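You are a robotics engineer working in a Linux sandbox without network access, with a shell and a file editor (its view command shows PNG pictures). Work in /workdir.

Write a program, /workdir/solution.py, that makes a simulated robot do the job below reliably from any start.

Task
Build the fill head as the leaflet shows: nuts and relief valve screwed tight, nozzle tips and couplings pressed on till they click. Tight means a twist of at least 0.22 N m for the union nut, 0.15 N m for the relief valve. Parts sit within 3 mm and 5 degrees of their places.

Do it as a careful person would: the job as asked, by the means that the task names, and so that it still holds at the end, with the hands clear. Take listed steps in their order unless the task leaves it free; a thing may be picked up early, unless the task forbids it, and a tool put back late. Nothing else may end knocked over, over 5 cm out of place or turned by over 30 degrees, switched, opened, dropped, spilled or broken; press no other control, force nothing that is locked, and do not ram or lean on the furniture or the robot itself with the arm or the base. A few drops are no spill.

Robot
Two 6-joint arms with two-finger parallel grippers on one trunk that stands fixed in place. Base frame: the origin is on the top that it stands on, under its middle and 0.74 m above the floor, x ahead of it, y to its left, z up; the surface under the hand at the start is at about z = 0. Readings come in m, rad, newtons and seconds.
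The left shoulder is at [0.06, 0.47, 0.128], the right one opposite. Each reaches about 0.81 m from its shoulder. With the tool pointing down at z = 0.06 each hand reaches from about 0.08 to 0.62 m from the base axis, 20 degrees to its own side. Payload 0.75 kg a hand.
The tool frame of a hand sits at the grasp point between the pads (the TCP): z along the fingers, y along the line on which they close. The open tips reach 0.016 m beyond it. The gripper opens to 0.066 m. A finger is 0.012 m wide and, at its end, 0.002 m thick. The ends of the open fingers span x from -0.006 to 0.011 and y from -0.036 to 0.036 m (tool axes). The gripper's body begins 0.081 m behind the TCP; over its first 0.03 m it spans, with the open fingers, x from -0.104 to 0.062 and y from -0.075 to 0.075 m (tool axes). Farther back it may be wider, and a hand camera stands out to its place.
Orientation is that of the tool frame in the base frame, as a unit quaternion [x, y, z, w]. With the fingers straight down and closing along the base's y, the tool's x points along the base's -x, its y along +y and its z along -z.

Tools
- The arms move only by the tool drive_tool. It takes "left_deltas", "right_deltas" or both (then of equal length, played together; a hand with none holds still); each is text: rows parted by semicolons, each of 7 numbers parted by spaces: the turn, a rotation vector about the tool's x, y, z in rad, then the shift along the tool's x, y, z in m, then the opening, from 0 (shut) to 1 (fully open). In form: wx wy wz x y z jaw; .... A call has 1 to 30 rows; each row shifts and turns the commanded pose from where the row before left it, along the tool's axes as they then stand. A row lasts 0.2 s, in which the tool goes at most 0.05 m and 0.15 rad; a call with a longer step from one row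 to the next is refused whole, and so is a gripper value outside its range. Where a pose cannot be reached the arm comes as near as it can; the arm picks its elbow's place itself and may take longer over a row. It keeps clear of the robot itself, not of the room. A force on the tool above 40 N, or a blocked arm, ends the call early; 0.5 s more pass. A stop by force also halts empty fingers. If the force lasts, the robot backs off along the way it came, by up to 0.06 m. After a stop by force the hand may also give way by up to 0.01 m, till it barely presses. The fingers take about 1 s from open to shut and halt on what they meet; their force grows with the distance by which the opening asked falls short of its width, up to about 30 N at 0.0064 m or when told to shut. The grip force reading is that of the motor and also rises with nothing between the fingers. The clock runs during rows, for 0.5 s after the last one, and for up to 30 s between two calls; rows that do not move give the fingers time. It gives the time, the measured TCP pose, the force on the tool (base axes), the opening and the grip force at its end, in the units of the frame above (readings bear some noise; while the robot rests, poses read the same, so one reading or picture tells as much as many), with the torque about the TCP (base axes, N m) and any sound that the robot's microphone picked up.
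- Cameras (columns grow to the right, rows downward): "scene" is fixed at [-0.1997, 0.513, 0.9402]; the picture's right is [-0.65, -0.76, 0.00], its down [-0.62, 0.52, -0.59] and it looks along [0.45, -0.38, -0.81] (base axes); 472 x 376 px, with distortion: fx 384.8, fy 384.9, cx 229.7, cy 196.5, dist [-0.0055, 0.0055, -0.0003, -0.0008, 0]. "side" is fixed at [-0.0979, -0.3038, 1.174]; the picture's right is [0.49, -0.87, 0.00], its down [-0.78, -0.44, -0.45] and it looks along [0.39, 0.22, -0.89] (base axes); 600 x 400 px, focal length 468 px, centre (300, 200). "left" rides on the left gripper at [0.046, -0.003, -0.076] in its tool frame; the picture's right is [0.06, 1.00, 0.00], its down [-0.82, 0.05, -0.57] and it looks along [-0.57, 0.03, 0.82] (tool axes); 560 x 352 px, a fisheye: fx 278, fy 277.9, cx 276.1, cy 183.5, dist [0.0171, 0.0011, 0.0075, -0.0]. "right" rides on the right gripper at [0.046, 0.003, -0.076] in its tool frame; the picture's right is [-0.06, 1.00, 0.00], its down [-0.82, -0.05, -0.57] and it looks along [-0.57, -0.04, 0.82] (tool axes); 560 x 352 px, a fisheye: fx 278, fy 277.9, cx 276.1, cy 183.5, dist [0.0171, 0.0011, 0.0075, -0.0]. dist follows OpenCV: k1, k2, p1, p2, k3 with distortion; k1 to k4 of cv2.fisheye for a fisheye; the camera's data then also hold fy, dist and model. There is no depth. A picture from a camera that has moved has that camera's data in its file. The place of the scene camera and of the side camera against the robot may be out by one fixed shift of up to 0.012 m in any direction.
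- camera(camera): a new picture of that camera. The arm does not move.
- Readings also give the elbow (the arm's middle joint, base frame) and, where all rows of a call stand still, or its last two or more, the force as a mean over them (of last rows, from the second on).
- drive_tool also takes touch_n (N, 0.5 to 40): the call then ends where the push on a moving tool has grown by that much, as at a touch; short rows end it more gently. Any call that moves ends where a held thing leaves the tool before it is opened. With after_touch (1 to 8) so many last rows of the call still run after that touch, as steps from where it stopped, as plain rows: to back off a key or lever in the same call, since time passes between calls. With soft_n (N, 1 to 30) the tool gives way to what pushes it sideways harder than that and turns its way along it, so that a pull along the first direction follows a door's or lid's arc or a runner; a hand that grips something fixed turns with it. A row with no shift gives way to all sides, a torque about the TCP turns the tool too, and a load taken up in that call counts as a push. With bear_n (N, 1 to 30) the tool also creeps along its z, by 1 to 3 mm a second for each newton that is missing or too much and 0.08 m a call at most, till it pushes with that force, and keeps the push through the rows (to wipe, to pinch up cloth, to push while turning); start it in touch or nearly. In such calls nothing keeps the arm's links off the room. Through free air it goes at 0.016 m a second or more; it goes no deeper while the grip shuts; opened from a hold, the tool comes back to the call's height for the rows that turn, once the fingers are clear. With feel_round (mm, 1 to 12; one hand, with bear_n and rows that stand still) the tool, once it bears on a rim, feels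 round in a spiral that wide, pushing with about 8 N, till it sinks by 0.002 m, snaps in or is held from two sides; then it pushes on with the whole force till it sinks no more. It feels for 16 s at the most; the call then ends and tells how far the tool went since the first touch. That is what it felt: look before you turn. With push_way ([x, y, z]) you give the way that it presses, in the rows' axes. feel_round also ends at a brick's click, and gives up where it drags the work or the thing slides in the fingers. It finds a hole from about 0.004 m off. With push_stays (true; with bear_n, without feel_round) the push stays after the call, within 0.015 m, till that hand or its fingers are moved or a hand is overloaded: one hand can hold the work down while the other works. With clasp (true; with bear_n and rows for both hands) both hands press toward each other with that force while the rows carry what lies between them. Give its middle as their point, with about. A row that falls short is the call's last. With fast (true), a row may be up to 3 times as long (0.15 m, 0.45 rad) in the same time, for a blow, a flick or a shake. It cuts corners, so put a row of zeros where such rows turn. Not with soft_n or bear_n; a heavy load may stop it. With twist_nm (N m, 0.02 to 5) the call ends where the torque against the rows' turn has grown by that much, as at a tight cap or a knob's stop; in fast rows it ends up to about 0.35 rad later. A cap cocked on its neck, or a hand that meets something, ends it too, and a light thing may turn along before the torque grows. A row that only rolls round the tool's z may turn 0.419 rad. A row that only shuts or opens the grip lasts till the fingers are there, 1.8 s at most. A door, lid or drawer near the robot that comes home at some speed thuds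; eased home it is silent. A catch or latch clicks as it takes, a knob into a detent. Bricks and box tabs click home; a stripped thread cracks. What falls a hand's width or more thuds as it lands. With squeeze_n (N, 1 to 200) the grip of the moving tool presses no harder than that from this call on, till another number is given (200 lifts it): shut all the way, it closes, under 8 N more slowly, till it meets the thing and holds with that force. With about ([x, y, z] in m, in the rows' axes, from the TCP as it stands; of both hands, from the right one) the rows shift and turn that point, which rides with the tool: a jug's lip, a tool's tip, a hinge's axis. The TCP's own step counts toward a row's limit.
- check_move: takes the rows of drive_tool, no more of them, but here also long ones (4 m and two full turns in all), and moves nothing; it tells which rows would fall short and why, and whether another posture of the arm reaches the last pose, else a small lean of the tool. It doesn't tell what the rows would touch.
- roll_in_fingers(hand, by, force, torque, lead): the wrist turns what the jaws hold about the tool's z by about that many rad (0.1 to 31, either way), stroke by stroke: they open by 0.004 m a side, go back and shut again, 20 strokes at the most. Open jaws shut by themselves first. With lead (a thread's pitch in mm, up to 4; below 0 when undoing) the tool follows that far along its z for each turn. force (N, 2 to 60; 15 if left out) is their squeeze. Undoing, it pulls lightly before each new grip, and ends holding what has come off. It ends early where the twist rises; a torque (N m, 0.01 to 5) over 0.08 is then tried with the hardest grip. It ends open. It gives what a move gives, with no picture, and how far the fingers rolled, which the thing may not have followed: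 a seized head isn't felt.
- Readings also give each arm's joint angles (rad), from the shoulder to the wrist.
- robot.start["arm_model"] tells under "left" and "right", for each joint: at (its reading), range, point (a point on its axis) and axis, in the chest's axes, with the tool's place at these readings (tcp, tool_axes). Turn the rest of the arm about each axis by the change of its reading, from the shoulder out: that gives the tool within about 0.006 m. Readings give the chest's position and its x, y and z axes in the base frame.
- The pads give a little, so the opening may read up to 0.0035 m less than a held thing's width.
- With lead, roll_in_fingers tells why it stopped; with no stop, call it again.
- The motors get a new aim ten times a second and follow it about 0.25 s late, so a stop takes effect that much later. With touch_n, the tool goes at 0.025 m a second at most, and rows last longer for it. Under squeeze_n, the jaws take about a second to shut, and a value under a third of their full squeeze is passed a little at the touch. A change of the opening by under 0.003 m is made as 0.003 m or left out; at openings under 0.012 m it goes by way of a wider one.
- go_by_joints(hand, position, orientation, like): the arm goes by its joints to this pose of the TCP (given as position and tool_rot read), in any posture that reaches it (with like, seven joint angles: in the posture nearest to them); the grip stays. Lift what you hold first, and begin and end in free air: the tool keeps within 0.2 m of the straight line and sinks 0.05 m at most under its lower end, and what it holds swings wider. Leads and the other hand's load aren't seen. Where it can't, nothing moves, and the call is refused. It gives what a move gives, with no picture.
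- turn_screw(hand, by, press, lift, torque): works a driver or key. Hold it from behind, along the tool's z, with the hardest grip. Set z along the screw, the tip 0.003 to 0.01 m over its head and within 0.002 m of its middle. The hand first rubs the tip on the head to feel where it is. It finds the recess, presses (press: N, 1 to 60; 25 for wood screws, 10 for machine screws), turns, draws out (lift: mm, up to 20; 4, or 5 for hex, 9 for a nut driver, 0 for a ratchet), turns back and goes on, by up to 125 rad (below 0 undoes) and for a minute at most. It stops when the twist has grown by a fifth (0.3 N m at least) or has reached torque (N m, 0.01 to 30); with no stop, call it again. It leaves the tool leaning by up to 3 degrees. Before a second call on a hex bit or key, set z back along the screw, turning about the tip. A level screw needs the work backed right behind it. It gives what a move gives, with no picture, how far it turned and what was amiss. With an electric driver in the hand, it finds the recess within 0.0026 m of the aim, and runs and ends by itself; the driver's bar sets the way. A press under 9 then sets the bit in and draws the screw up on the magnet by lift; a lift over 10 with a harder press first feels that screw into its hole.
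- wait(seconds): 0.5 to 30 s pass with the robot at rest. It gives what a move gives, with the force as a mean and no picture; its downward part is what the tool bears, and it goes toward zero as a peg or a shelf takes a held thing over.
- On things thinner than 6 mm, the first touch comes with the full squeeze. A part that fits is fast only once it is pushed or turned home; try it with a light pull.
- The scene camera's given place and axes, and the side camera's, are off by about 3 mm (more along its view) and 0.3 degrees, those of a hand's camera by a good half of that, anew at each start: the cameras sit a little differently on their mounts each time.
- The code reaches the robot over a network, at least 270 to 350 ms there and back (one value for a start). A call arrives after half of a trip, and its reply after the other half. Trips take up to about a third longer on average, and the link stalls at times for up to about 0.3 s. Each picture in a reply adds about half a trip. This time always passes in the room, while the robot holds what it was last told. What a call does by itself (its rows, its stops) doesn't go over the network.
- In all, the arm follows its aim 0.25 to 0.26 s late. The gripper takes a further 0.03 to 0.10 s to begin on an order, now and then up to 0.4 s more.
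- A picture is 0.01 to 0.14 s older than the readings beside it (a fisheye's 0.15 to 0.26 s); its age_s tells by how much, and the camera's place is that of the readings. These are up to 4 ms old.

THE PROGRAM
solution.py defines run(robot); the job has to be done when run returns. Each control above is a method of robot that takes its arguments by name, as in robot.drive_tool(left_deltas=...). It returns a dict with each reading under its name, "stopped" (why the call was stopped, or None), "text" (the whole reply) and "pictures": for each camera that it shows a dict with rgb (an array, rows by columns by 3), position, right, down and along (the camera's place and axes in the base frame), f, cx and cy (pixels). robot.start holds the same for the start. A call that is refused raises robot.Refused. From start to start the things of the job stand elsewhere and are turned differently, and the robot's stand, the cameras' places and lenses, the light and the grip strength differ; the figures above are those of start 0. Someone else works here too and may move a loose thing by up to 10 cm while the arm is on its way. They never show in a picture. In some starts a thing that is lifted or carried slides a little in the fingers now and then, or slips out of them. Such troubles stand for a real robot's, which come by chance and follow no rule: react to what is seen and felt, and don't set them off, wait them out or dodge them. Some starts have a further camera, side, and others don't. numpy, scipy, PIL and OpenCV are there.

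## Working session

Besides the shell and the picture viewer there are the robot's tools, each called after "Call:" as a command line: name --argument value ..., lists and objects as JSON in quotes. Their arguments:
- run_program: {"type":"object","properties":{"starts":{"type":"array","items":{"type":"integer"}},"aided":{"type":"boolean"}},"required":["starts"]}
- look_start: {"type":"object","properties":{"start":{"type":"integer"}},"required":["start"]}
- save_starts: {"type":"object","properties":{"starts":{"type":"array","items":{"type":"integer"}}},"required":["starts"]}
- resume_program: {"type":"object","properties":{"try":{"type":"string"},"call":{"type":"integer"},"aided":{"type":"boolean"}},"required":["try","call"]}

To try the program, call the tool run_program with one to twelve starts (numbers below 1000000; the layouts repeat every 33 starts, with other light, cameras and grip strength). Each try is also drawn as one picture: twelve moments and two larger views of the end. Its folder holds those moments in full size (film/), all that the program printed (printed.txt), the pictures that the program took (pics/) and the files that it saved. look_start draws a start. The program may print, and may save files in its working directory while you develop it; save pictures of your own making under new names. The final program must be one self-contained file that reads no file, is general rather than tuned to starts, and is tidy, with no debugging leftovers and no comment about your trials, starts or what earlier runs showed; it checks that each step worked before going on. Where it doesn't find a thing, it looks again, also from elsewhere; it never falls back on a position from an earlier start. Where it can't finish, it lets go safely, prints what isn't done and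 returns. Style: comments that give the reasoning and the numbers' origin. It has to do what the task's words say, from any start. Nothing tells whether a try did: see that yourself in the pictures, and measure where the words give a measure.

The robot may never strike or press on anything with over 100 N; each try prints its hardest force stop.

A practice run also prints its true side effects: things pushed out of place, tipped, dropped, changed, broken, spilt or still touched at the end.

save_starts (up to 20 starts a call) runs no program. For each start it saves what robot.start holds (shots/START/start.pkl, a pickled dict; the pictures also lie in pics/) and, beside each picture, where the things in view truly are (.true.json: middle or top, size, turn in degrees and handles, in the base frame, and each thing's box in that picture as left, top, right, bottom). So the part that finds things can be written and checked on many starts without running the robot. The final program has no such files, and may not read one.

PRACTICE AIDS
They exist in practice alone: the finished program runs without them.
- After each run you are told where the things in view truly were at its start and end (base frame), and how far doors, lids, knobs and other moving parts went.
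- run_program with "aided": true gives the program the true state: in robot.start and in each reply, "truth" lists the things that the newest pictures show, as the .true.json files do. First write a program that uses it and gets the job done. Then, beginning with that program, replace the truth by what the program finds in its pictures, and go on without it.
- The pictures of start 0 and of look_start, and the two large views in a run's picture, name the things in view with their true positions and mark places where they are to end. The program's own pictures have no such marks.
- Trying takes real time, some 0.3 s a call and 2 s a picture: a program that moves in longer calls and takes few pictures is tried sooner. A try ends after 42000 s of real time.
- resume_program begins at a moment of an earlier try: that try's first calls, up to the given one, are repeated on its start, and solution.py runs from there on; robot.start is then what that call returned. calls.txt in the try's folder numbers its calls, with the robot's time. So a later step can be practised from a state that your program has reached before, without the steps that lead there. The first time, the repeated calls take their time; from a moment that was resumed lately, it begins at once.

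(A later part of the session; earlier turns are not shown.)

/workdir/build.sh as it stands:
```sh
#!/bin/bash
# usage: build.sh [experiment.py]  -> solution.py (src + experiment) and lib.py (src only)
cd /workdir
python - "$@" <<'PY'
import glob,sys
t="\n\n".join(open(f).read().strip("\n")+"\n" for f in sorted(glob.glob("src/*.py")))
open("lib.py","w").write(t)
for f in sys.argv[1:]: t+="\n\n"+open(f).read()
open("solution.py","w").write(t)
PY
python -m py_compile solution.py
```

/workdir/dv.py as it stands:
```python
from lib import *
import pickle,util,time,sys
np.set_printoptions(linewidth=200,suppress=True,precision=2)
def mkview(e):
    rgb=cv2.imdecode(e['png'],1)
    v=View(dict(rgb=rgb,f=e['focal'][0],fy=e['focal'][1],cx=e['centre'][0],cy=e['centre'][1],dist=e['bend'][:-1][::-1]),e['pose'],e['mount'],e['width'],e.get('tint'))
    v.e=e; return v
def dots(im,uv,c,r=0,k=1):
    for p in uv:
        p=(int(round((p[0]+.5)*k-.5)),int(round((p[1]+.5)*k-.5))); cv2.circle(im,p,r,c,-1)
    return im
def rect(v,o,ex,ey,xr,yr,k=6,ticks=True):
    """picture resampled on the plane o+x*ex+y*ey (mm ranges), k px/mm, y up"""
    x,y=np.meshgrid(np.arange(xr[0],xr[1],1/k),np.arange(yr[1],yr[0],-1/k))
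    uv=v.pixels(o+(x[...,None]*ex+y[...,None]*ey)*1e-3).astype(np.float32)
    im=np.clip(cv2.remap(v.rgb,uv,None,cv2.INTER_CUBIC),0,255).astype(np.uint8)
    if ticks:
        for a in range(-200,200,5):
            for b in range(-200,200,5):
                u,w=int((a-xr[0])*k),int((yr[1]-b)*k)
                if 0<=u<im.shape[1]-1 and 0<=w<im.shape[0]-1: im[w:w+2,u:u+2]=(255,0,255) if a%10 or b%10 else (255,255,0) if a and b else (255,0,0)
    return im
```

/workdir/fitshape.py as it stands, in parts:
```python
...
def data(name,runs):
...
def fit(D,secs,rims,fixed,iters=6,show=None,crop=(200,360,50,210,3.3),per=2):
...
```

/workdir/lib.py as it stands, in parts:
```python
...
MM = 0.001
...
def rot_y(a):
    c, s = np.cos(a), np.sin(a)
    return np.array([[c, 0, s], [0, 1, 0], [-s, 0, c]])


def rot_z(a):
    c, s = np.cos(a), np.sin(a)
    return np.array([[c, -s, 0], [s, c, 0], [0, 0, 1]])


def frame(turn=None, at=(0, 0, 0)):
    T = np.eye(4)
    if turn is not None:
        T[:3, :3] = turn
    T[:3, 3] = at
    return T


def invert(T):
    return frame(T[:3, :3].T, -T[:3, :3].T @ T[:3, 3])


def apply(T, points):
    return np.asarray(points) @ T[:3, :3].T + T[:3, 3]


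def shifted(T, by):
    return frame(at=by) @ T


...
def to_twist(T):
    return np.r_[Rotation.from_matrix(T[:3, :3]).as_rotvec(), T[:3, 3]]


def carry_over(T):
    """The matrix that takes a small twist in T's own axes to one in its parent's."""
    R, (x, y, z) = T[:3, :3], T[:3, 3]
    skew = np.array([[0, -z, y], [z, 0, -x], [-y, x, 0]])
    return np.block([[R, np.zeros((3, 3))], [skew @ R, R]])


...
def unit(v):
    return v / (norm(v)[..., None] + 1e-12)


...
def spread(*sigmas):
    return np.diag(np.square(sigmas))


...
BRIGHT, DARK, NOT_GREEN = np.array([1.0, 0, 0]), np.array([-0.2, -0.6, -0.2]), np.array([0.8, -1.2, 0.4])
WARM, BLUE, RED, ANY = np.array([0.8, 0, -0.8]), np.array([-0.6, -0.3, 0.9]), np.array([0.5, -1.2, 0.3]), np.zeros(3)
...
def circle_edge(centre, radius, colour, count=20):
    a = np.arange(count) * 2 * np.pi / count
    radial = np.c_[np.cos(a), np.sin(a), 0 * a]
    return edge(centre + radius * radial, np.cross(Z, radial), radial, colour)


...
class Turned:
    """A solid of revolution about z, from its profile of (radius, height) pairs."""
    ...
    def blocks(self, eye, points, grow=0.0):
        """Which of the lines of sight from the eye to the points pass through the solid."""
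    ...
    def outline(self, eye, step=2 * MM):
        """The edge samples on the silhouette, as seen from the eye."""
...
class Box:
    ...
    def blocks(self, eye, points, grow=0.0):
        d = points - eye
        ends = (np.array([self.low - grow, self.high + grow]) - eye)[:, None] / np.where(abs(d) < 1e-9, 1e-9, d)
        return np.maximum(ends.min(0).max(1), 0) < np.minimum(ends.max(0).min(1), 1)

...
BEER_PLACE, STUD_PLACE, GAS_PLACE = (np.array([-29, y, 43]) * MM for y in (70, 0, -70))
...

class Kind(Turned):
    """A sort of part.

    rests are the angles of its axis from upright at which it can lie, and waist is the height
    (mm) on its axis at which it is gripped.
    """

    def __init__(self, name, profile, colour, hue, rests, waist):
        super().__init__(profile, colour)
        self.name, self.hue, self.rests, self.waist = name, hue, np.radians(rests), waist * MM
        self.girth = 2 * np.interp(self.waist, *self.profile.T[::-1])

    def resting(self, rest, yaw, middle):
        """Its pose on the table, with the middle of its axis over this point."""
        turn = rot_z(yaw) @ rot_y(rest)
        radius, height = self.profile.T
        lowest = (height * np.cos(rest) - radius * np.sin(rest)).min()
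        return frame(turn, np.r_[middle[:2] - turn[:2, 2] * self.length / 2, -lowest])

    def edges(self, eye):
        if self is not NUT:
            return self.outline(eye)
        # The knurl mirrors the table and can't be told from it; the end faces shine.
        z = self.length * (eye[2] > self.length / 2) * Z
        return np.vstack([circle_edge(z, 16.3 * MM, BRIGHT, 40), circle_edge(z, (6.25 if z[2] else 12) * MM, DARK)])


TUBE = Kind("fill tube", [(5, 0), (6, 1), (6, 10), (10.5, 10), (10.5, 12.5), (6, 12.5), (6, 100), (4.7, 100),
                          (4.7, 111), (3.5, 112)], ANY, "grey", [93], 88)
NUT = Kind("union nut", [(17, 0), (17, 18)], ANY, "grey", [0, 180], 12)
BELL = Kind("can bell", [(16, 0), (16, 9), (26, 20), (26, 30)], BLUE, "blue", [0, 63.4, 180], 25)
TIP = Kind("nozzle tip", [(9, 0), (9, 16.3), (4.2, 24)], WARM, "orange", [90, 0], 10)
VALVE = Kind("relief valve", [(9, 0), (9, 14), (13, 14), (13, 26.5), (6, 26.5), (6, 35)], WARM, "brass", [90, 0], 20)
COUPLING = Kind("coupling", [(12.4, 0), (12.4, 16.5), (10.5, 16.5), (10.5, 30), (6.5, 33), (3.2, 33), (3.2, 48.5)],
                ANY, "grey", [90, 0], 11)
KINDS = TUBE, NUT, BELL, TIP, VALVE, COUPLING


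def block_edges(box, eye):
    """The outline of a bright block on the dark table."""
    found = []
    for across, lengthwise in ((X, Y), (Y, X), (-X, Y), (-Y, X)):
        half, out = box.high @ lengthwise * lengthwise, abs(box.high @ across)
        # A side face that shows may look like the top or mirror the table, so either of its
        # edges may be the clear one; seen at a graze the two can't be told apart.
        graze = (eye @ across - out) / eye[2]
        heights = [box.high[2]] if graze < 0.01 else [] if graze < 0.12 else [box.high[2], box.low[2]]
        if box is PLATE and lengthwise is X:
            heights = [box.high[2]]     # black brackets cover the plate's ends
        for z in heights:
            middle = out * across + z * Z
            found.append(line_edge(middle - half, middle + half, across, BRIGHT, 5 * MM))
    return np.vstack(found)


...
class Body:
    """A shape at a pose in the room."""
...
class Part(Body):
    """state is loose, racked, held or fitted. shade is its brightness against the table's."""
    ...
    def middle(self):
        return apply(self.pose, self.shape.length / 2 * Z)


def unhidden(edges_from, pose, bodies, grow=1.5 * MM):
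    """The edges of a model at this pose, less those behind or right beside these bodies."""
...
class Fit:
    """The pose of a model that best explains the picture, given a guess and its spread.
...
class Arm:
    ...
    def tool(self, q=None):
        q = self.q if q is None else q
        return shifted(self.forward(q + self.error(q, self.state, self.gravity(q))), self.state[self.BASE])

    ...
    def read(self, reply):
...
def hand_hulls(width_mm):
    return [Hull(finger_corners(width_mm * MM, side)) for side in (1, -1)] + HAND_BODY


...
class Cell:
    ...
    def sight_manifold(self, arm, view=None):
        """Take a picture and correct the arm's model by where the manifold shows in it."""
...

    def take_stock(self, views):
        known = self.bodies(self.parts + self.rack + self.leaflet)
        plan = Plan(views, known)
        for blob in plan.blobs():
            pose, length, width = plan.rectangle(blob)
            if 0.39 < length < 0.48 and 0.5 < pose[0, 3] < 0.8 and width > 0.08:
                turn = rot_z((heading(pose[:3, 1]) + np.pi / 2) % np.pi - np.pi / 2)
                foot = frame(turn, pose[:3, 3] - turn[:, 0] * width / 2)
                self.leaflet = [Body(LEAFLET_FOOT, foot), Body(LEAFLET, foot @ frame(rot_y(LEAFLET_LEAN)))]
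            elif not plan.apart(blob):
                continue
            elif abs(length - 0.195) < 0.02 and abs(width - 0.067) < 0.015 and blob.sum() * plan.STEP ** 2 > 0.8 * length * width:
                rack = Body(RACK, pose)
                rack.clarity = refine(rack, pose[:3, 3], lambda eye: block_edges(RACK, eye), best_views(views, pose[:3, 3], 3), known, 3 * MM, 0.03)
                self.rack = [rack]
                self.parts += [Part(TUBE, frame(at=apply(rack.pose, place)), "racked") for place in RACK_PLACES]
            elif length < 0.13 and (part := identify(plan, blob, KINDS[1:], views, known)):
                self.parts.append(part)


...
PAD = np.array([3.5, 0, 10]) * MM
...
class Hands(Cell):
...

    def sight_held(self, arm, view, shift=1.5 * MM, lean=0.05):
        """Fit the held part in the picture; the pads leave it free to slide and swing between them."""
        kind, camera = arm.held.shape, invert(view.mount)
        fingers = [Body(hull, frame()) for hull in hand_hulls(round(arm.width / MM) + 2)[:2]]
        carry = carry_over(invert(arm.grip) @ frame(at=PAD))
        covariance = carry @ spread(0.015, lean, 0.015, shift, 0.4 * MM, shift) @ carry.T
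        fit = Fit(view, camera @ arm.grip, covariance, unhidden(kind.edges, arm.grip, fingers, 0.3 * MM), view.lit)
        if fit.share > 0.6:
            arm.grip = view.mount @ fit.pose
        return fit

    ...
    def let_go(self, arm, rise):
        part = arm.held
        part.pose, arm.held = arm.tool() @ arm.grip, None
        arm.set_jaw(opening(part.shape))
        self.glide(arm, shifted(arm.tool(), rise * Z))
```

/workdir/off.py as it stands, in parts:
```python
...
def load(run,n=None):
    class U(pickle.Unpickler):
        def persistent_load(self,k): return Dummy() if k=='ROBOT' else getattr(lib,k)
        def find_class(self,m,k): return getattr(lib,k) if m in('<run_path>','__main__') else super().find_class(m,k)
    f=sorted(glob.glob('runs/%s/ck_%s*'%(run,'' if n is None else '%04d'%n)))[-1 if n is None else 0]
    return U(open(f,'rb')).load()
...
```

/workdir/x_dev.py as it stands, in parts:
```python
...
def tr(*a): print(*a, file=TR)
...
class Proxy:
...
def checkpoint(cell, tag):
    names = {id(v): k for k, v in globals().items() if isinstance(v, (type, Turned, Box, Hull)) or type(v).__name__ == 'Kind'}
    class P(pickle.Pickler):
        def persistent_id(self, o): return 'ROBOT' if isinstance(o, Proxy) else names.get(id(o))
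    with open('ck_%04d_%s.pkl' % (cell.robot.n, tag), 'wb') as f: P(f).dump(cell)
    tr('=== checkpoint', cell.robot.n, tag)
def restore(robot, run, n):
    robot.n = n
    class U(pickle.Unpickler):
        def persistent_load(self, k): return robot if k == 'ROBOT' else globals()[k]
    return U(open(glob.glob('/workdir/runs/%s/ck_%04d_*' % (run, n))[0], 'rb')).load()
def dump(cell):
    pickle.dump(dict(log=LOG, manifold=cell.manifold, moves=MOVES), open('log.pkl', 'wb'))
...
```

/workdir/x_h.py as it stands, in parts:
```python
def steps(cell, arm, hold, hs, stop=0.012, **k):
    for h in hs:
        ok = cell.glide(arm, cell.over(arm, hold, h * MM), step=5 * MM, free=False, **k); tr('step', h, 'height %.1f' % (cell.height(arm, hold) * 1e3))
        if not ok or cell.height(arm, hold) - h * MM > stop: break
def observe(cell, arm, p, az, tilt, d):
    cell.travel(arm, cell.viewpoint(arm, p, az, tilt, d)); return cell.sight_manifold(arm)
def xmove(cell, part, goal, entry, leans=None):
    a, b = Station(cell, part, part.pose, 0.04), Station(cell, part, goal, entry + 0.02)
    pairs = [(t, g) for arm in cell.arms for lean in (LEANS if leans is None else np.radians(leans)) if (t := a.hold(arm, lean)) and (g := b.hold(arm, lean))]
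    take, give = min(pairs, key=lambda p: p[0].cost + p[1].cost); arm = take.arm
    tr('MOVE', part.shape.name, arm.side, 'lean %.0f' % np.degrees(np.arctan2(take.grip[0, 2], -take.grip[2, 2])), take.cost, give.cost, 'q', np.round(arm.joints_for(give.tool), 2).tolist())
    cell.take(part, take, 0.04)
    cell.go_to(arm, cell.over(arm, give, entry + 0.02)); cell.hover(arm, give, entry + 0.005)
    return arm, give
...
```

View /workdir/v/m.png

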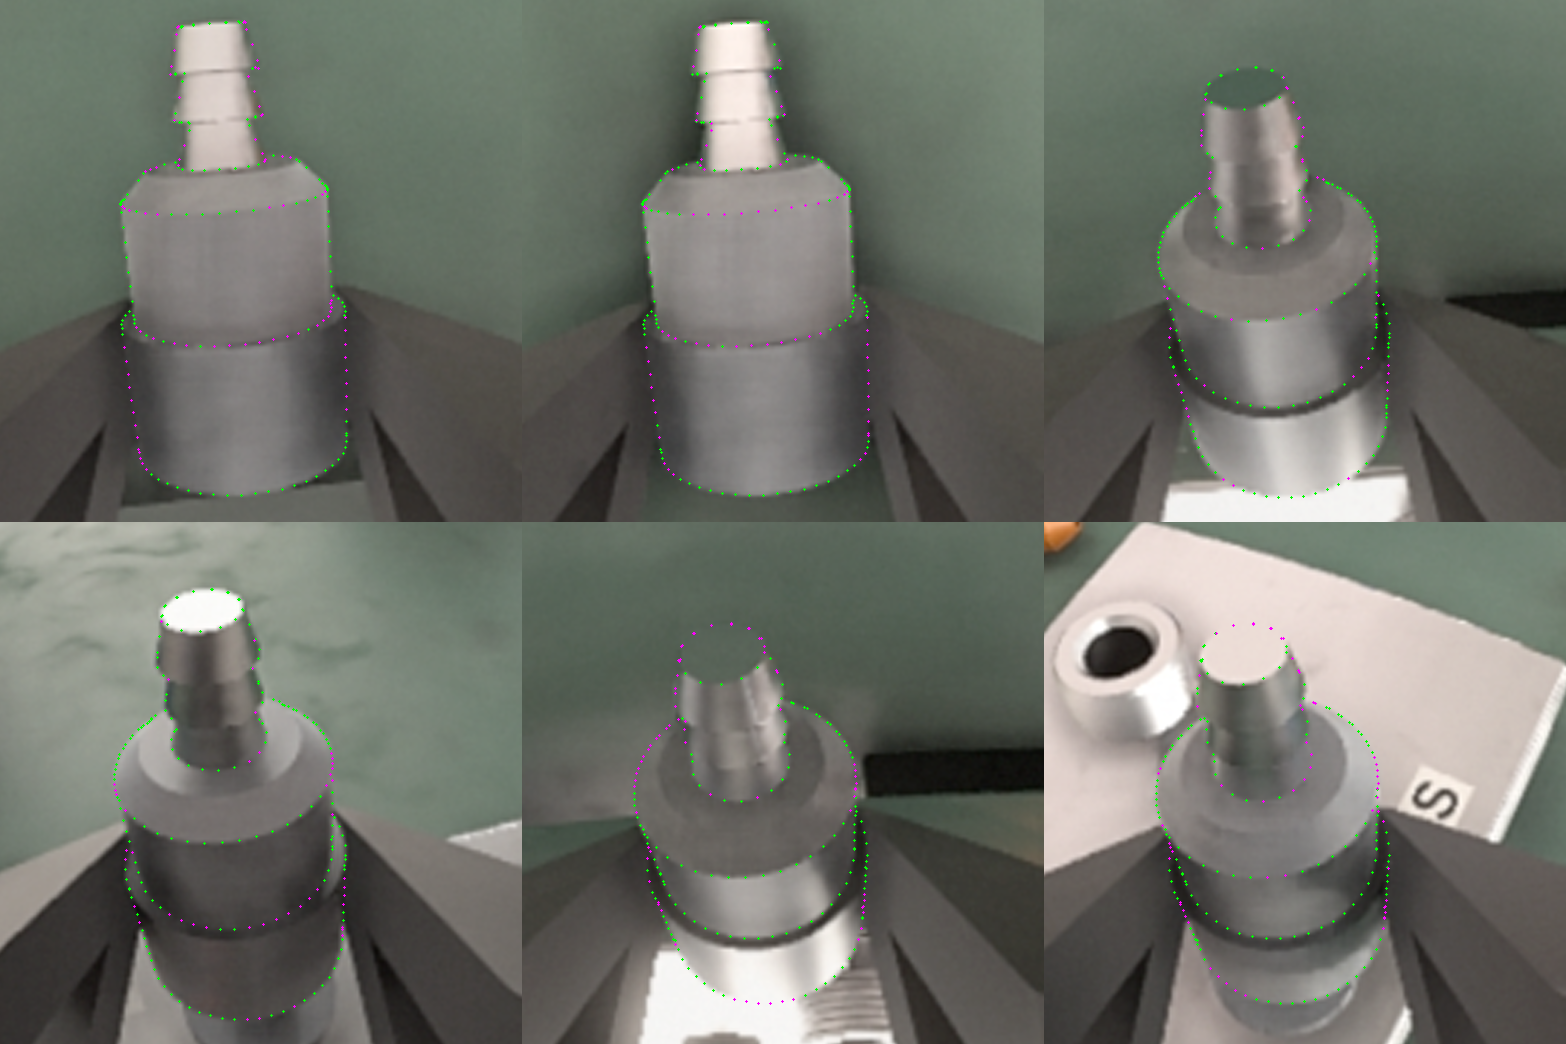

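```bash
cd /workdir && cat > t8.py <<'E'
from fitshape import *
D=data('coupling',['020_start0'])
for g in D:
    g['prior']=g['pose']=frame(at=PAD)@frame(rot_y(np.radians(-5)))@frame(at=-PAD)@g['prior']
fit(D,[([(12.5,0),(12.5,16)],ANY,1),([(11,16.1),(11,30),(8,33)],ANY,1),([(4.5,33.1),(3.4,38),(4.5,38.1),(3.4,43),(4.5,43.1),(3.4,48)],ANY,1)],[(3.4,48.05,ANY),(11,30,ANY),(8,33.05,ANY)],[1,0,2],crop=(190,370,20,200,2.9),iters=8)
fit(data('nozzle tip',['020_start0']),[([(9,0),(9,17),(4,24.3)],WARM,1)],[(2.1,24.35,-BRIGHT)],[0,1,2],crop=(220,340,70,190,4.4),iters=8)
E
python t8.py; grep -n "sight_held\|Trouble\|w[0-9]" runs/020_start0/trace.txt | grep -i -n "g[23][0-9]" | head -20
```

```text
[[12.5, -0.0], [12.5, 16.42]]
[[11.08, 16.77], [10.98, 30.02], [8.17, 32.98]]
[[4.64, 33.2], [3.47, 37.94], [4.62, 38.18], [3.19, 43.19], [4.62, 43.16], [3.27, 48.08]]
rims [[3.46, 48.0], [10.99, 29.99], [7.96, 33.03]]
{"('r', 0)": '68 0.74 28', "('r', 1)": '182 0.71 11', "('r', 2)": '148 0.73 10', '(0, 0)': '152 0.79 15', '(0, 1)': '68 0.82 9', '(0, np.float64(0.5))': '120 0.45 6', '(1, 0)': '138 0.73 8', '(1, 1)': '92 0.79 13', '(1, 2)': '30 0.63 11', '(1, np.float64(0.5))': '96 0.85 17', '(1, np.float64(1.5))': '16 0.94 17', '(2, 0)': '70 0.70 10', '(2, 2)': '32 0.75 21', '(2, 3)': '2 1.00 33', '(2, 4)': '42 0.64 16', '(2, 5)': '46 0.59 25', '(2, np.float64(0.5))': '24 0.50 6', '(2, np.float64(1.5))': '4 1.00 29', '(2, np.float64(2.5))': '24 0.46 23', '(2, np.float64(4.5))': '36 0.39 22'}
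 pad shift [-0.33 -0.24 -1.44] turn [ 0.03 -0.62 -0.29]
 pad shift [-2.01 -0.18  1.2 ] turn [-0.42  0.56 -0.97]
 pad shift [-1.36 -0.16  2.72] turn [-0.55  1.59 -0.83]
[[9.0, -0.0], [9.0, 17.32], [3.94, 24.41]]
rims [[2.09, 24.36]]
{"('r', 0)": '96 0.83 45', '(0, 0)': '146 0.97 20', '(0, 1)': '106 0.72 17', '(0, 2)': '56 0.84 23', '(0, np.float64(0.5))': '176 0.32 3', '(0, np.float64(1.5))': '60 0.80 28'}
 pad shift [-1.62 -0.16  1.48] turn [-0.02  0.7   0.21]
 pad shift [-1.63 -0.17  1.88] turn [ 0.01 -0.32  0.05]
 pad shift [-0.72 -0.16  1.99] turn [-0.05 -0.16 -0.02]
 pad shift [-0.04 -0.23  1.64] turn [-0.74  2.37  0.93]
4:6:  113 267s l [461 177  21] off [-0.9  0.4 -1.4] w33.1 g30 F [-2  2  4] Mz -0.03 
5:7:  114 269s l [461 177  59] off [-0.9 -0.3 -3.9] w33.1 g30 F [ 0 -1 -7] Mz -0.01 
6:8:  116 272s l [335  20 187] off [ 1.7 -0.1  1.8] w33.1 g30 F [-8 15 -7] Mz -0.01 
7:10:  118 275s l [461 178  62] off [-0.4  1.3 -0.4] w33.1 g29 F [12 -9 -1] Mz 0.05 
8:11:  119 277s l [463 178  28] off [0.8 0.8 1.1] w33.1 g30 F [ 2 -2  3] Mz 0.02 
9:12:  120 279s l [463 178  23] off [1.  0.7 0.6] w33.1 g30 F [ 3 -1  3] Mz 0.02 
16:21:  129 293s l [462 179  24] off [-0.6  0.1  0.4] w33.1 g30 F [ 1 -2  6] Mz 0.02 
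17:22:  130 296s l [462 181  61] off [-0.2  1.5 -2.6] w33.1 g30 F [ 0  1 -7] Mz -0.02 
18:23:  132 299s l [333  22 186] off [0.4 0.  0.9] w33.1 g30 F [-8 13 -6] Mz -0.02 
19:25:  134 302s l [462 179  62] off [-0.5 -0.4 -1.2] w33.1 g30 F [11 -9 -2] Mz 0.01 
20:26:  135 304s l [462 179  30] off [-0.3  0.   2.6] w33.1 g30 F [ 3 -2  3] Mz -0.01 
21:27:  136 305s l [462 179  25] off [-0.1  0.2  1.1] w33.1 g30 F [ 1 -1  3] Mz 0.01 
27:35:  144 318s l [460 181  23] off [-0.4 -0.2 -0.2] w33.1 g30 F [ 0 -1  6] Mz 0.01 
28:36:  145 321s l [460 181  59] off [-1.2  0.5 -4.3] w32.7 g30 F [ 0  0 -8] Mz 0.05 
29:37:  147 324s l [332  25 185] off [ 0.5  1.2 -0.3] w32.7 g31 F [ 0  1 -8] Mz -0.01 
30:39:  149 326s l [460 179  65] off [-0.5 -2.   2.4] w32.7 g30 F [ 2 -1  3] Mz 0.02 
31:40:  150 328s l [462 181  28] off [ 0.9 -0.3  0.6] w32.7 g30 F [ 1 -3  3] Mz -0.04 
32:41:  151 330s l [461 181  23] off [-0.1  0.   0. ] w32.7 g30 F [ 2 -1  4] Mz 0.04 
40:51:  161 349s r [ 366 -357   36] off [ 0.   0.4 -0.5] w50.9 g30 F [-1  1  7] Mz 0.00 
41:52:  162 351s r [ 366 -357   77] off [0.2 0.3 0.8] w50.9 g30 F [-1  0 -6] Mz 0.01 
```

View /workdir/v/m.png

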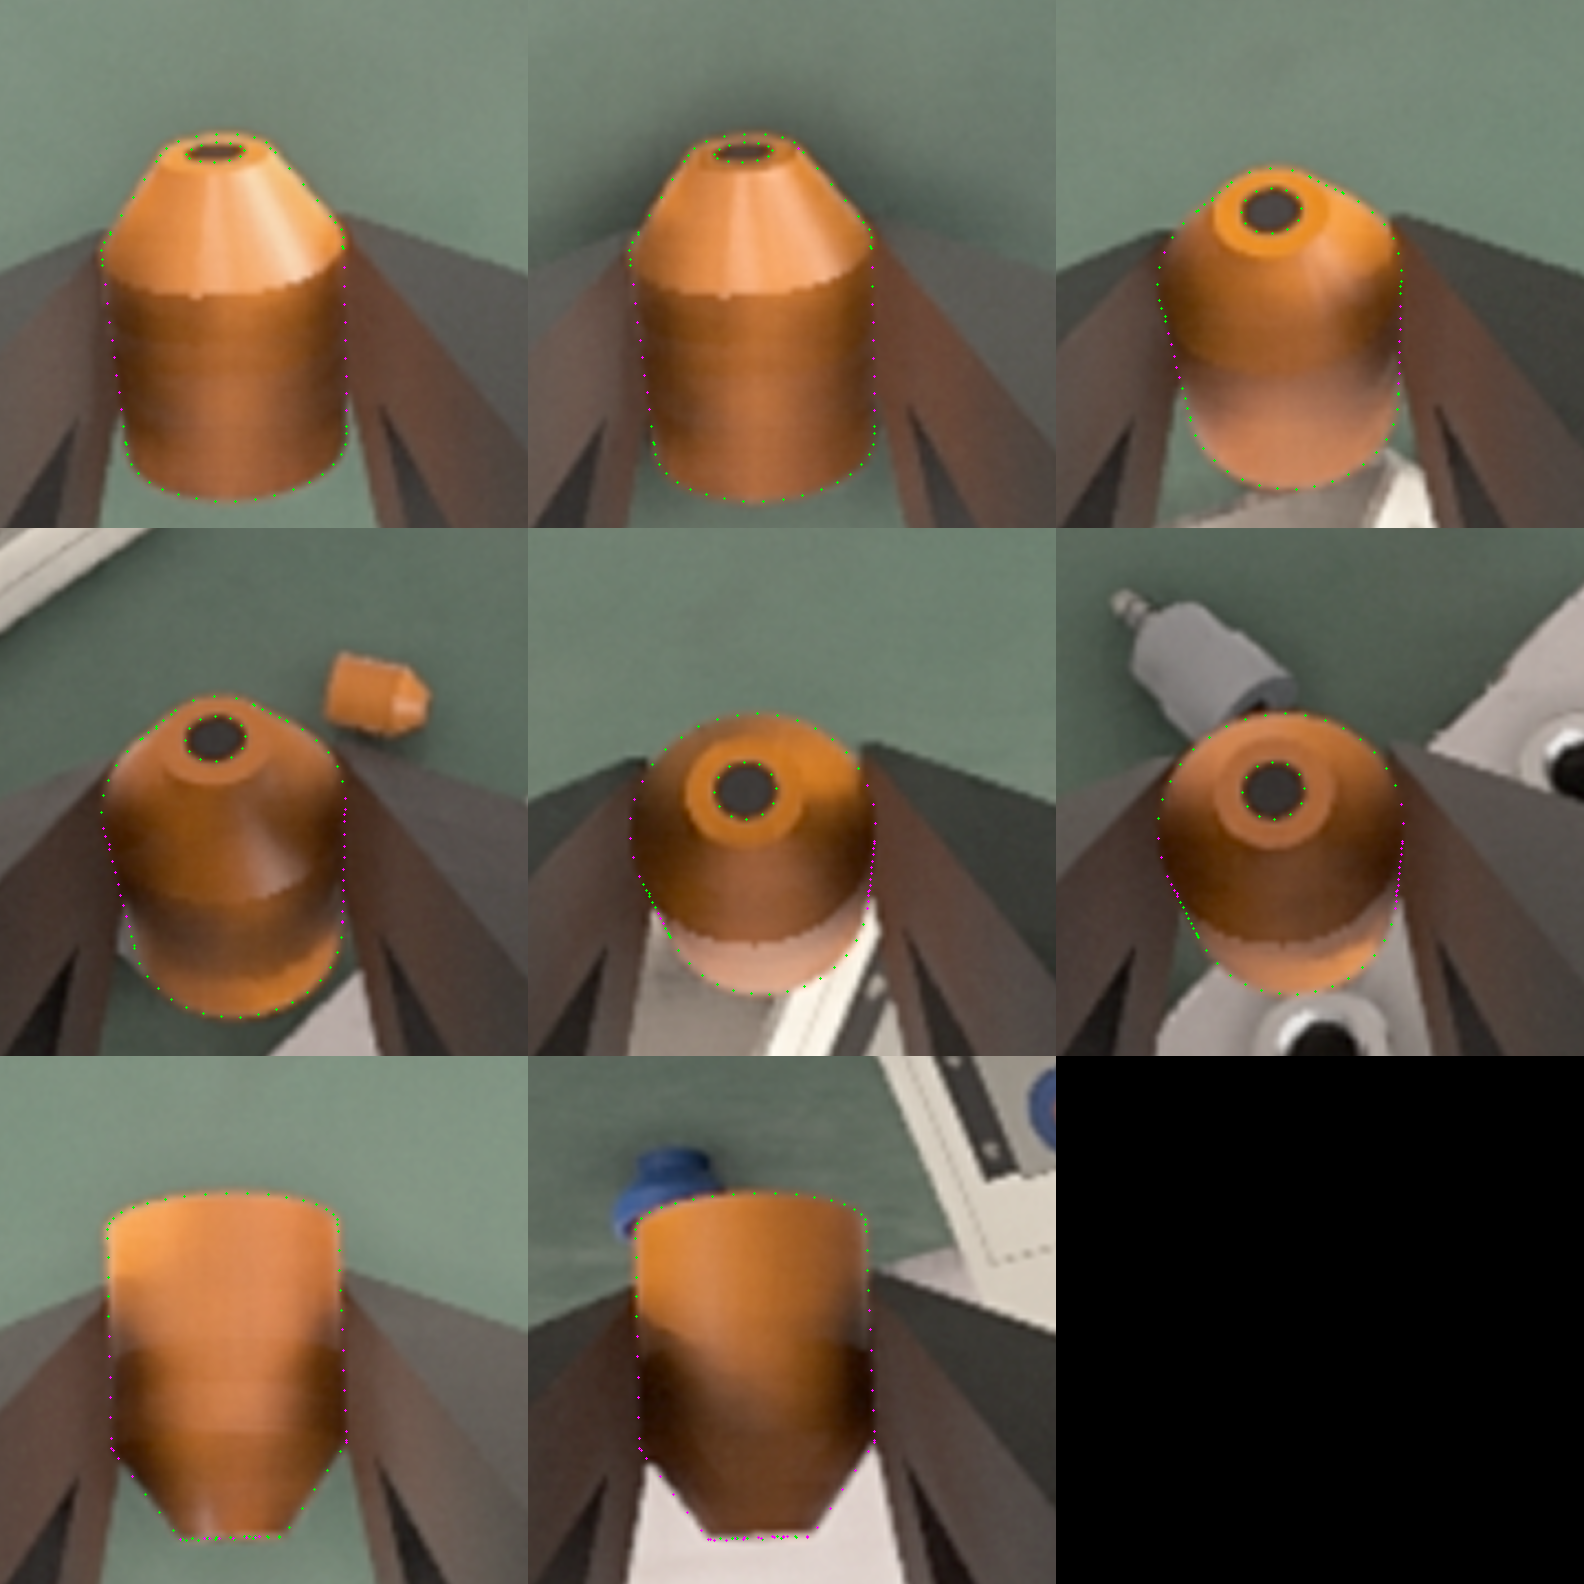

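```bash
cd /workdir && python - <<'E'
import re
p='src/25_things.py'; s=open(p).read()
a=s.index('class Kind(Turned):'); b=s.index('def block_edges')
s=s[:a]+'''class Kind(Turned):
    """A sort of part.

    rests are the angles of its axis from upright at which it can lie, and waist is the height
    (mm) on its axis at which it is gripped. What a picture shows of it are the outlines of
    some sections, (first corner, last corner, colour), and some rims, (radius, height, colour).
    """

    def __init__(self, name, hue, rests, waist, profile, sections=(), rims=()):
        super().__init__(profile)
        self.name, self.hue, self.rests, self.waist = name, hue, np.radians(rests), waist * MM
        self.girth = 2 * np.interp(self.waist, *self.profile.T[::-1])
        self.sections = [Turned(profile[first:last + 1], colour) for first, last, colour in sections]
        self.rims = [circle_edge(z * MM * Z, r * MM, colour, max(12, int(3 * r))) for r, z, colour in rims]

    def resting(self, rest, yaw, middle):
        """Its pose on the table, with the middle of its axis over this point."""
        turn = rot_z(yaw) @ rot_y(rest)
        radius, height = self.profile.T
        lowest = (height * np.cos(rest) - radius * np.sin(rest)).min()
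        return frame(turn, np.r_[middle[:2] - turn[:2, 2] * self.length / 2, -lowest])

    def edges(self, eye):
        found = np.vstack([section.outline(eye) for section in self.sections] + self.rims)
        return found[~self.blocks(eye, found[:, :3] + unit(eye - found[:, :3]) * 0.6 * MM, -0.1 * MM)]


TUBE = Kind("fill tube", "grey", [93], 88,
            [(5, 0), (6, 1), (6, 10), (10.5, 10), (10.5, 12.5), (6, 12.5), (6, 100), (4.7, 100), (4.7, 111), (3.5, 112)],
            [(0, 9, ANY)])
# A knurl mirrors the table and can't be told from it; the end faces shine.
NUT = Kind("union nut", "grey", [0, 180], 12, [(17, 0), (17, 18)], (),
           [(16.2, 18, BRIGHT), (6.6, 18, -BRIGHT), (16.2, 0, BRIGHT), (12, 0, -BRIGHT)])
BELL = Kind("can bell", "blue", [0, 63.4, 180], 25, [(16, 0), (16, 9), (26, 20), (26, 30)],
            [(0, 3, BLUE)], [(22.7, 30, DARK)])
TIP = Kind("nozzle tip", "orange", [90, 0], 10, [(8.85, 0), (8.85, 17), (3.9, 24)],
           [(0, 2, WARM)], [(2.05, 24, -BRIGHT)])
VALVE = Kind("relief valve", "brass", [90, 0], 20,
             [(9.15, 0), (9.15, 14), (13, 14), (13, 27.5), (12, 28.5), (5.9, 28.5), (5.9, 33.3), (4, 35.6)],
             [(0, 1, WARM), (5, 7, RED)], [(12, 28.55, ANY)])
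COUPLING = Kind("coupling", "grey", [95, 0], 11,
                [(12.4, 0), (12.4, 16.3), (10.95, 16.3), (10.95, 29.8), (8, 32.8), (4.1, 32.8), (4.1, 44), (3.4, 47.7)],
                [(0, 7, ANY)], [(3.4, 47.7, ANY), (10.95, 29.8, ANY), (7.9, 32.8, ANY)])
KINDS = TUBE, NUT, BELL, TIP, VALVE, COUPLING


'''+s[b:]
open(p,'w').write(s)
p='src/60_hands.py'; s=open(p).read()
a=s.index('    def sight_held'); b=s.index('    def take')
s=s[:a]+'''    def sight_held(self, arm, view):
        """Fit the held part in the picture; the pads leave it free to slide and swing between them.

        A small part's distance and lean show only weakly, so a slip is believed only if it
        explains clearly more of the picture.
        """
        kind, camera = arm.held.shape, invert(view.mount)
        fingers = [Body(hull, frame()) for hull in hand_hulls(round(arm.width / MM) + 2)[:2]]
        carry = carry_over(invert(arm.grip) @ frame(at=PAD))
        firm, slid = (Fit(view, camera @ arm.grip, carry @ spread(0.012, lean, 0.012, shift, 0.4 * MM, shift) @ carry.T,
                          unhidden(kind.edges, arm.grip, fingers, 0.3 * MM), view.lit)
                      for shift, lean in ((1.2 * MM, 0.02), (4 * MM, 0.15)))
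        fit = slid if slid.quality > firm.quality + 0.1 else firm
        if fit.share > 0.5:
            arm.grip = view.mount @ fit.pose
        return fit

'''+s[b:]
open(p,'w').write(s)
E
./build.sh x_dev.py x_h.py x_e.py; cat t2.py; cat > t9.py <<'E'
from dv import *
import lib
K={k.name:k for k in KINDS}
class A: pass
for run in sys.argv[1:]:
    L=pickle.load(open('runs/'+run+'/log.pkl','rb'))['log']; g=None
    for i,e in enumerate(L):
        if not e['kind']: g=None; continue
        if g is None:
            g=e['grip']
            if e['kind']=='coupling': g=frame(at=PAD)@frame(rot_y(np.radians(-5)))@frame(at=-PAD)@g
        a=A(); a.held=Part(K[e['kind']],frame()); a.grip=g; a.width=e['width']; v=mkview(e); t=time.time()
        f=Hands.sight_held(None,a,v)
        print(run,i,e['kind'],e['tag'],'n%d sh%.2f q%.2f'%(f.matched,f.share,f.quality),'slid' if f.prior[3,3]<1e5 and f.prior[4,4]<1e7 and np.linalg.inv(f.prior).trace()>.01 else '','pad',(apply(a.grip,apply(invert(g),PAD))-PAD)*1e3,'foot',apply(invert(g),a.grip[:3,3])*1e3,'lean %.1f'%np.degrees(to_twist(a.grip@invert(g))[1]),'%.2fs'%(time.time()-t))
E
python t9.py 018_start0 019_start0 020_start0
```

```text
from dv import *
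for s in (0,1,3):
  D=pickle.load(open(f'runs/009_start{s}/log.pkl','rb')); M=D['manifold']; t=time.time()
  V=[mkview(e) for e in D['log'] if e['tag']=='survey']
  T={k:np.median([table_tint(v) for v in V if v.e['side']==k],0) for k in('left','right')}
  for v in V: v.table_tint=T[v.e['side']]
  class R: start=util.load(s)
  c=Cell(R); c.place_manifold(M); c.take_stock(V); tr=util.truth(s)
  print([x[11:14]*1e3 for x in D['states']],c.leaflet[0].pose[:2,3],c.rack[0].clarity)
  for p in c.parts:
    g=min(tr,key=lambda t:norm(t['centre']-p.middle()))
    print(p.shape.name[-5:],'%.2f'%getattr(p,'clarity',0),np.round((p.middle()-g['centre'])*1e3,1) if norm(p.middle()-g['centre'])<.02 else '%.2f'%p.shade,end='; ')
  print(time.time()-t)
018_start0 1 relief valve  n76 sh0.95 q0.86  pad [0.91 0.   0.  ] foot [-0.03  0.06  0.91] lean 0.1 0.15s
018_start0 2 relief valve  n72 sh0.90 q0.79  pad [ 0.95  0.   -0.05] foot [ 0.01 -0.04  0.95] lean 0.1 0.14s
019_start0 1 relief valve  n77 sh0.96 q0.89  pad [ 0.33  0.06 -0.22] foot [0.14 0.13 0.33] lean 0.2 0.14s
019_start0 2 relief valve  n72 sh0.90 q0.76  pad [ 0.36 -0.02 -0.32] foot [ 0.31 -0.07  0.36] lean 0.0 0.15s
019_start0 5 relief valve  n54 sh0.89 q0.75  pad [ 0.14 -0.06 -0.52] foot [ 0.29 -0.03  0.47] lean -0.0 0.13s
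019_start0 6 relief valve  n57 sh0.93 q0.87  pad [ 0.2  -0.09 -0.62] foot [ 0.19 -0.08  0.58] lean 0.3 0.13s
019_start0 7 relief valve  n59 sh0.97 q0.87  pad [ 0.17 -0.07 -0.65] foot [ 0.29 -0.05  0.58] lean 0.1 0.11s
019_start0 8 relief valve  n59 sh0.97 q0.89  pad [ 0.15 -0.05 -0.62] foot [0.3  0.   0.54] lean 0.1 0.12s
020_start0 1 union nut union nut 0 n51 sh0.76 q0.72  pad [-0.01  0.13 -0.5 ] foot [0.12 0.14 0.51] lean -0.6 0.08s
020_start0 2 union nut over n49 sh0.73 q0.68  pad [ 0.11  0.08 -0.7 ] foot [-0.03  0.08  0.71] lean -0.4 0.08s
020_start0 3 union nut down n51 sh0.76 q0.75  pad [-0.06  0.09 -0.5 ] foot [0.05 0.05 0.5 ] lean 0.1 0.09s
020_start0 5 union nut union nut -12 n61 sh0.91 q0.88  pad [-0.08  0.05  0.28] foot [ 0.11  0.   -0.26] lean 0.1 0.09s
020_start0 6 union nut over n56 sh0.84 q0.83  pad [-0.05  0.05  0.26] foot [ 0.06 -0.01 -0.25] lean 0.2 0.08s
020_start0 7 union nut down n59 sh0.88 q0.86  pad [-0.03  0.04  0.38] foot [ 0.04  0.02 -0.37] lean 0.3 0.09s
020_start0 9 union nut union nut -25 n57 sh0.85 q0.81  pad [-0.36  0.13 -0.23] foot [0.31 0.04 0.36] lean -0.4 0.08s
020_start0 10 union nut over n56 sh0.84 q0.81  pad [-0.37  0.13 -0.25] foot [0.31 0.05 0.39] lean -0.4 0.08s
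020_start0 11 union nut down n63 sh0.94 q0.92  pad [-0.42  0.13 -0.15] foot [0.43 0.04 0.32] lean -0.6 0.08s
020_start0 13 can bell can bell 0 n154 sh0.95 q0.89  pad [-0.7  -0.12  0.91] foot [ 0.4  -0.1  -0.91] lean 0.7 0.15s
020_start0 14 can bell over n144 sh0.89 q0.82  pad [-0.71 -0.12  0.95] foot [ 0.39 -0.13 -0.95] lean 0.7 0.15s
020_start0 15 can bell down n154 sh0.95 q0.89  pad [-0.69 -0.12  1.76] foot [ 0.42 -0.16 -1.75] lean 0.6 0.15s
020_start0 17 can bell can bell -25 n164 sh0.98 q0.89  pad [ 0.19 -0.14 -0.15] foot [-0.42 -0.16  0.06] lean 0.4 0.15s
020_start0 18 can bell over n158 sh0.95 q0.82  pad [ 0.25 -0.09 -0.15] foot [-0.53 -0.07  0.03] lean 0.5 0.16s
020_start0 19 can bell down n166 sh0.99 q0.91  pad [ 0.26 -0.14 -0.22] foot [-0.51 -0.16  0.09] lean 0.4 0.15s
020_start0 21 can bell can bell 25 n127 sh0.85 q0.81  pad [-0.52 -0.14 -0.51] foot [ 0.58 -0.18  0.24] lean 0.3 0.14s
020_start0 22 can bell over n133 sh0.89 q0.79  pad [-0.56 -0.15 -0.46] foot [ 0.56 -0.19  0.17] lean 0.3 0.13s
020_start0 23 can bell down n129 sh0.87 q0.81  pad [-0.54 -0.13 -0.53] foot [ 0.68 -0.18  0.25] lean 0.1 0.13s
020_start0 25 nozzle tip nozzle tip 90 n51 sh0.82 q0.77  pad [-0.83 -0.11  0.24] foot [-0.32 -0.16 -0.84] lean 0.5 0.11s
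020_start0 26 nozzle tip down n51 sh0.82 q0.75  pad [-0.85 -0.11  0.19] foot [-0.26 -0.14 -0.86] lean 0.4 0.10s
020_start0 28 nozzle tip nozzle tip 62 n54 sh0.82 q0.74  pad [-0.82 -0.09  0.52] foot [-0.02 -0.11 -0.97] lean -0.2 0.10s
020_start0 29 nozzle tip over n49 sh0.74 q0.71  pad [-0.66 -0.1   0.16] foot [ 0.19 -0.11 -0.65] lean -0.1 0.11s
020_start0 30 nozzle tip down n51 sh0.77 q0.69  pad [-0.84 -0.08  0.77] foot [-0.22 -0.1  -1.1 ] lean -0.3 0.11s
020_start0 32 nozzle tip nozzle tip 45 n40 sh0.70 q0.64  pad [ 0.08 -0.09  0.52] foot [-0.38 -0.09 -0.3 ] lean -0.2 0.09s
020_start0 33 nozzle tip over n42 sh0.74 q0.69  pad [ 0.19 -0.08  0.4 ] foot [-0.42 -0.06 -0.15] lean 0.0 0.09s
020_start0 34 nozzle tip down n39 sh0.68 q0.56  pad [ 0.08 -0.08  0.45] foot [-0.33 -0.08 -0.25] lean -0.3 0.10s
020_start0 36 nozzle tip nozzle tip -52 n42 sh0.70 q0.60  pad [ 0.33 -0.13  0.43] foot [-0.09 -0.05 -0.5 ] lean 1.3 0.10s
020_start0 37 nozzle tip over n33 sh0.55 q0.45  pad [ 0.21 -0.2   0.87] foot [ 0.37 -0.1  -0.68] lean 1.1 0.11s
020_start0 38 nozzle tip down n42 sh0.70 q0.58  pad [ 0.35 -0.11  0.53] foot [-0.02 -0.06 -0.58] lean 1.3 0.11s
020_start0 40 coupling coupling 90 n86 sh0.63 q0.57  pad [ 0.03 -0.15 -1.95] foot [ 2.03 -0.05 -0.13] lean -0.4 0.20s
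020_start0 41 coupling down n97 sh0.71 q0.63  pad [ 0.04 -0.21 -1.98] foot [ 2.06 -0.18 -0.13] lean -0.5 0.18s
020_start0 43 coupling coupling 62 n113 sh0.81 q0.67  pad [-1.74 -0.17  0.74] foot [-0.09  0.03 -1.89] lean 0.5 0.14s
020_start0 44 coupling over n116 sh0.83 q0.71  pad [-1.7  -0.15  0.61] foot [ 0.01  0.05 -1.81] lean 0.5 0.14s
020_start0 45 coupling down n104 sh0.75 q0.56  pad [-1.87 -0.15  0.68] foot [ 0.03  0.05 -1.98] lean 0.4 0.13s
020_start0 47 coupling coupling 52 n79 sh0.59 q0.50  pad [-1.03 -0.19  2.16] foot [-1.53 -0.05 -2.05] lean 1.6 0.15s
020_start0 48 coupling over n94 sh0.71 q0.62  pad [-1.12 -0.14  2.15] foot [-1.46  0.05 -2.13] lean 1.5 0.15s
020_start0 49 coupling down n97 sh0.73 q0.57  pad [-1.14 -0.13  2.13] foot [-1.4   0.02 -2.13] lean 1.3 0.15s
```

```bash
cd /workdir && python t2.py; cat runs/019_start0/trace.txt | tail -32; cat runs/019_start0/printed.txt | tail; grep -n "" runs/019_start0/calls.txt | tail -3 | cut -c1-200
```

```text
[array([ 0.  ,  0.  , -0.17]), array([9.27, 1.14, 1.14])] [ 0.52 -0.07] 0.6061797335246709
n nut 0.83 [ 3.6 -2.2  0.3];  bell 0.90 [ 4.5 -1.5 -0.2]; pling 0.56 0.66; valve 0.64 1.03; e tip 0.76 [ 3.2 -2.8 -0.2];  tube 0.00 [ 2.7 -1.1  0.2];  tube 0.00 [ 2.2 -1.2  0.1];  tube 0.00 [ 1.8 -0.2  0. ];  tube 0.00 [ 2.3 -0.2 -0. ]; e tip 0.89 [ 3.7 -0.9  0.3];  bell 0.92 [ 5.2 -0.4 -0.4];  bell 0.91 [ 3.  -0.6 -0.2]; pling 0.72 2.02; e tip 0.85 [ 4.  -1.8  0.3]; n nut 0.85 [ 4.8 -2.7  0.7]; n nut 0.80 [ 4.6 -2.   0.6]; e tip 0.85 [ 3.7 -1.1  0.2];  bell 0.92 [ 2.6  0.  -1. ]; n nut 0.84 [ 5.1 -2.7  0.6]; 7.861497163772583
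[array([0.  , 0.  , 0.42]), array([-1.02,  6.92, -0.25])] [ 0.54 -0.01] 0.6405826486279814
e tip 0.74 [0.3 2.1 0.3]; pling 0.73 1.49;  bell 0.82 [ 0.9  2.6 -0.1]; e tip 0.79 [ 0.5  3.1 -0.3]; n nut 0.76 [2.1 2.7 0.6]; n nut 0.85 [-0.1  2.3  0.4]; n nut 0.86 [-2.3  3.1  0.1];  tube 0.00 [-2.1  3.  -1.8];  tube 0.00 [-2.6  3.4 -1.4];  tube 0.00 [-2.   3.7 -1. ];  tube 0.00 [-2.5  3.1 -0.6]; valve 0.46 1.27; e tip 0.84 [ 0.8  3.  -0.2];  bell 0.79 [ 1.2  4.6 -1.5]; n nut 0.81 [-0.3  3.6  0.4];  bell 0.80 [-0.8  3.3 -0.5]; pling 0.44 0.70; e tip 0.78 [-1.6  3.5  0.2];  bell 0.78 [-1.2  5.3 -1.7]; 6.923591136932373
[array([0.  , 0.  , 0.51]), array([11.61,  3.62, -1.13])] [0.52 0.08] 0.641370090007482
n nut 0.92 [13.   0.   0.3]; e tip 0.75 [13.3  1.5  0.1]; pling 0.73 1.28; e tip 0.88 [14.2  1.8  0.1]; valve 0.55 1.10;  tube 0.00 [13.7 -1.8 -0. ];  tube 0.00 [13.1 -1.9 -0.1];  tube 0.00 [13.6 -1.  -0.2];  tube 0.00 [13.  -1.1 -0.3]; pling 0.56 0.65;  bell 0.93 [10.3  1.4 -0.7];  bell 0.91 [14.   2.6  0.1]; n nut 0.92 [14.4  1.9  0.1]; n nut 0.86 [13.6  0.7  0.6]; n nut 0.88 [13.6  0.5  0.1];  bell 0.94 [12.1  1.9 -0.3]; e tip 0.83 [11.3  0.2  0.2]; e tip 0.83 [10.6  1.6  0.1];  bell 0.92 [12.   2.3 -0.8]; 6.882431745529175
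  156 340s l [267 -82  92] off [-1.6 -0.3 -1.2] w24.7 g30 F [0 0 3] Mz 0.12 
    v6 sight_manifold n118 sh0.98 q0.94 d [ 0.7 -0.7  0.2] ax [-0.   0.1 -0. ]
    v6 sight_held n46 sh0.82 q0.65 d [ 3.9 -0.2 -1.5] ax [-7.8  0.5 -0.5]
  158 342s l [272 -81  97] off [2.6 1.  0.2] w24.7 g30 F [ 0 -1  3] Mz 0.11 
  159 344s l [269 -82  97] off [-0.4 -0.   0.3] w24.7 g30 F [1 3 2] Mz 0.05 
    v7 sight_manifold n144 sh0.97 q0.91 d [-0.  -0.1  0.2] ax [ 0.  0. -0.]
    v7 sight_held n44 sh0.79 q0.64 d [ 0.1 -0.3 -0.1] ax [-0.3  0.5 -0. ]
  161 346s l [270 -83  97] off [ 0.8 -0.7  0.3] w24.7 g30 F [ 2 -4  4] Mz 0.17 
  162 348s l [269 -81  93] off [-0.3  0.7 -3.5] w24.7 g30 F [ 2 -6  3] Mz 0.13 
  163 350s l [269 -82  99] off [-0.4  0.1  1.9] w24.7 g30 F [ 1 -5  3] Mz 0.08 
  164 351s l [270 -82  97] off [ 0.3 -0.3  0.4] w24.7 g30 F [ 0 -1  3] Mz 0.12 
=== checkpoint 164 hover
  165 352s l [270 -82  93] off [ 0.4 -0.6  0.9] w24.7 g30 F [ 1 -4  3] Mz 0.14 
step 12 height 13.0
  166 354s l [269 -82  91] off [-0.1 -0.   0.2] w24.7 g30 F [ 1 -4  3] Mz 0.13 
step 10 height 10.3
  167 355s l [269 -82  89] off [-0.2 -0.3  0.8] w24.7 g30 F [ 0 -4  2] Mz 0.12 
step 8 height 8.9
  168 356s l [269 -82  87] off [-0.3 -0.3  0.9] w24.7 g30 F [ 1 -5  4] Mz 0.14 
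step 6 height 7.0
  169 358s l [269 -82  86] off [-0.3 -0.5  1.8] w24.7 g30 F [ 0 -5  4] Mz 0.13 
step 4 height 5.9
  170 359s l [269 -83  86] off [-0.3 -0.7  3.7] w24.7 g30 F [ 0 -3  7] Mz 0.15 
step 2 height 5.8
    v8 sight_manifold n133 sh0.99 q0.94 d [ 0.  -0.1  0.1] ax [-0.  0. -0.]
    v8 sight_held n46 sh0.82 q0.69 d [-0.7  0.   0.9] ax [0.8 0.1 0. ]
  172 361s l [269 -83  86] off [-0.3 -0.9  3.5] w35.7 g0 F [ 1 -8  2] Mz 0.08 heard: thud
  173 364s l [269 -83 126] off [ 0.1  0.2 -0.1] w35.7 g0 F [ 1 -4 -4] Mz -0.12 
    v9 sight_manifold n157 sh0.96 q0.92 d [-0.3  0.2 -0.2] ax [ 0.1 -0.  -0. ]
  175 370s l [275 -59 138] off [0.3 0.6 0.1] w35.7 g0 F [  6 -16   2] Mz -0.01 
    v10 sight_manifold n68 sh0.96 q0.93 d [0.  0.5 0.2] ax [ 0.  -0.1 -0. ]
=== checkpoint 176 onstud
174:174 364.5 s camera
175:175 369.7 s drive_tool
176:176 370.1 s camera
```

```bash
cd /workdir && cat > x_e.py <<'E'
def run(robot):
    robot = Proxy(robot); cell = restore(robot, '018_start0', 127); L, R = cell.arms; M = cell.manifold; P = cell.parts
    try:
        v = P[3]; goal = shifted(M, STUD_PLACE + 4 * MM * Z)
        arm, give = xmove(cell, v, goal, 0.0115, (45, 52)); checkpoint(cell, 'hover')
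        steps(cell, arm, give, [13, 11, 9, 7, 5, 3], stop=0.004)
        cell.sight_held(arm, cell.sight_manifold(arm)); checkpoint(cell, 'down')
        tr('foot', (arm.tool() @ arm.grip - goal)[:3, 3] * 1e3, 'axis', np.degrees((arm.tool() @ arm.grip)[:3, 2]))
        cell.let_go(arm, 0.04); cell.sight_manifold(arm); observe(cell, arm, goal[:3, 3] + 0.02 * Z, 0.3, 0.7, 0.13); checkpoint(cell, 'onstud')
    except Exception: traceback.print_exc()
    finally: dump(cell)
E
./build.sh x_dev.py x_h.py x_e.py
```

```text
(no output)
```

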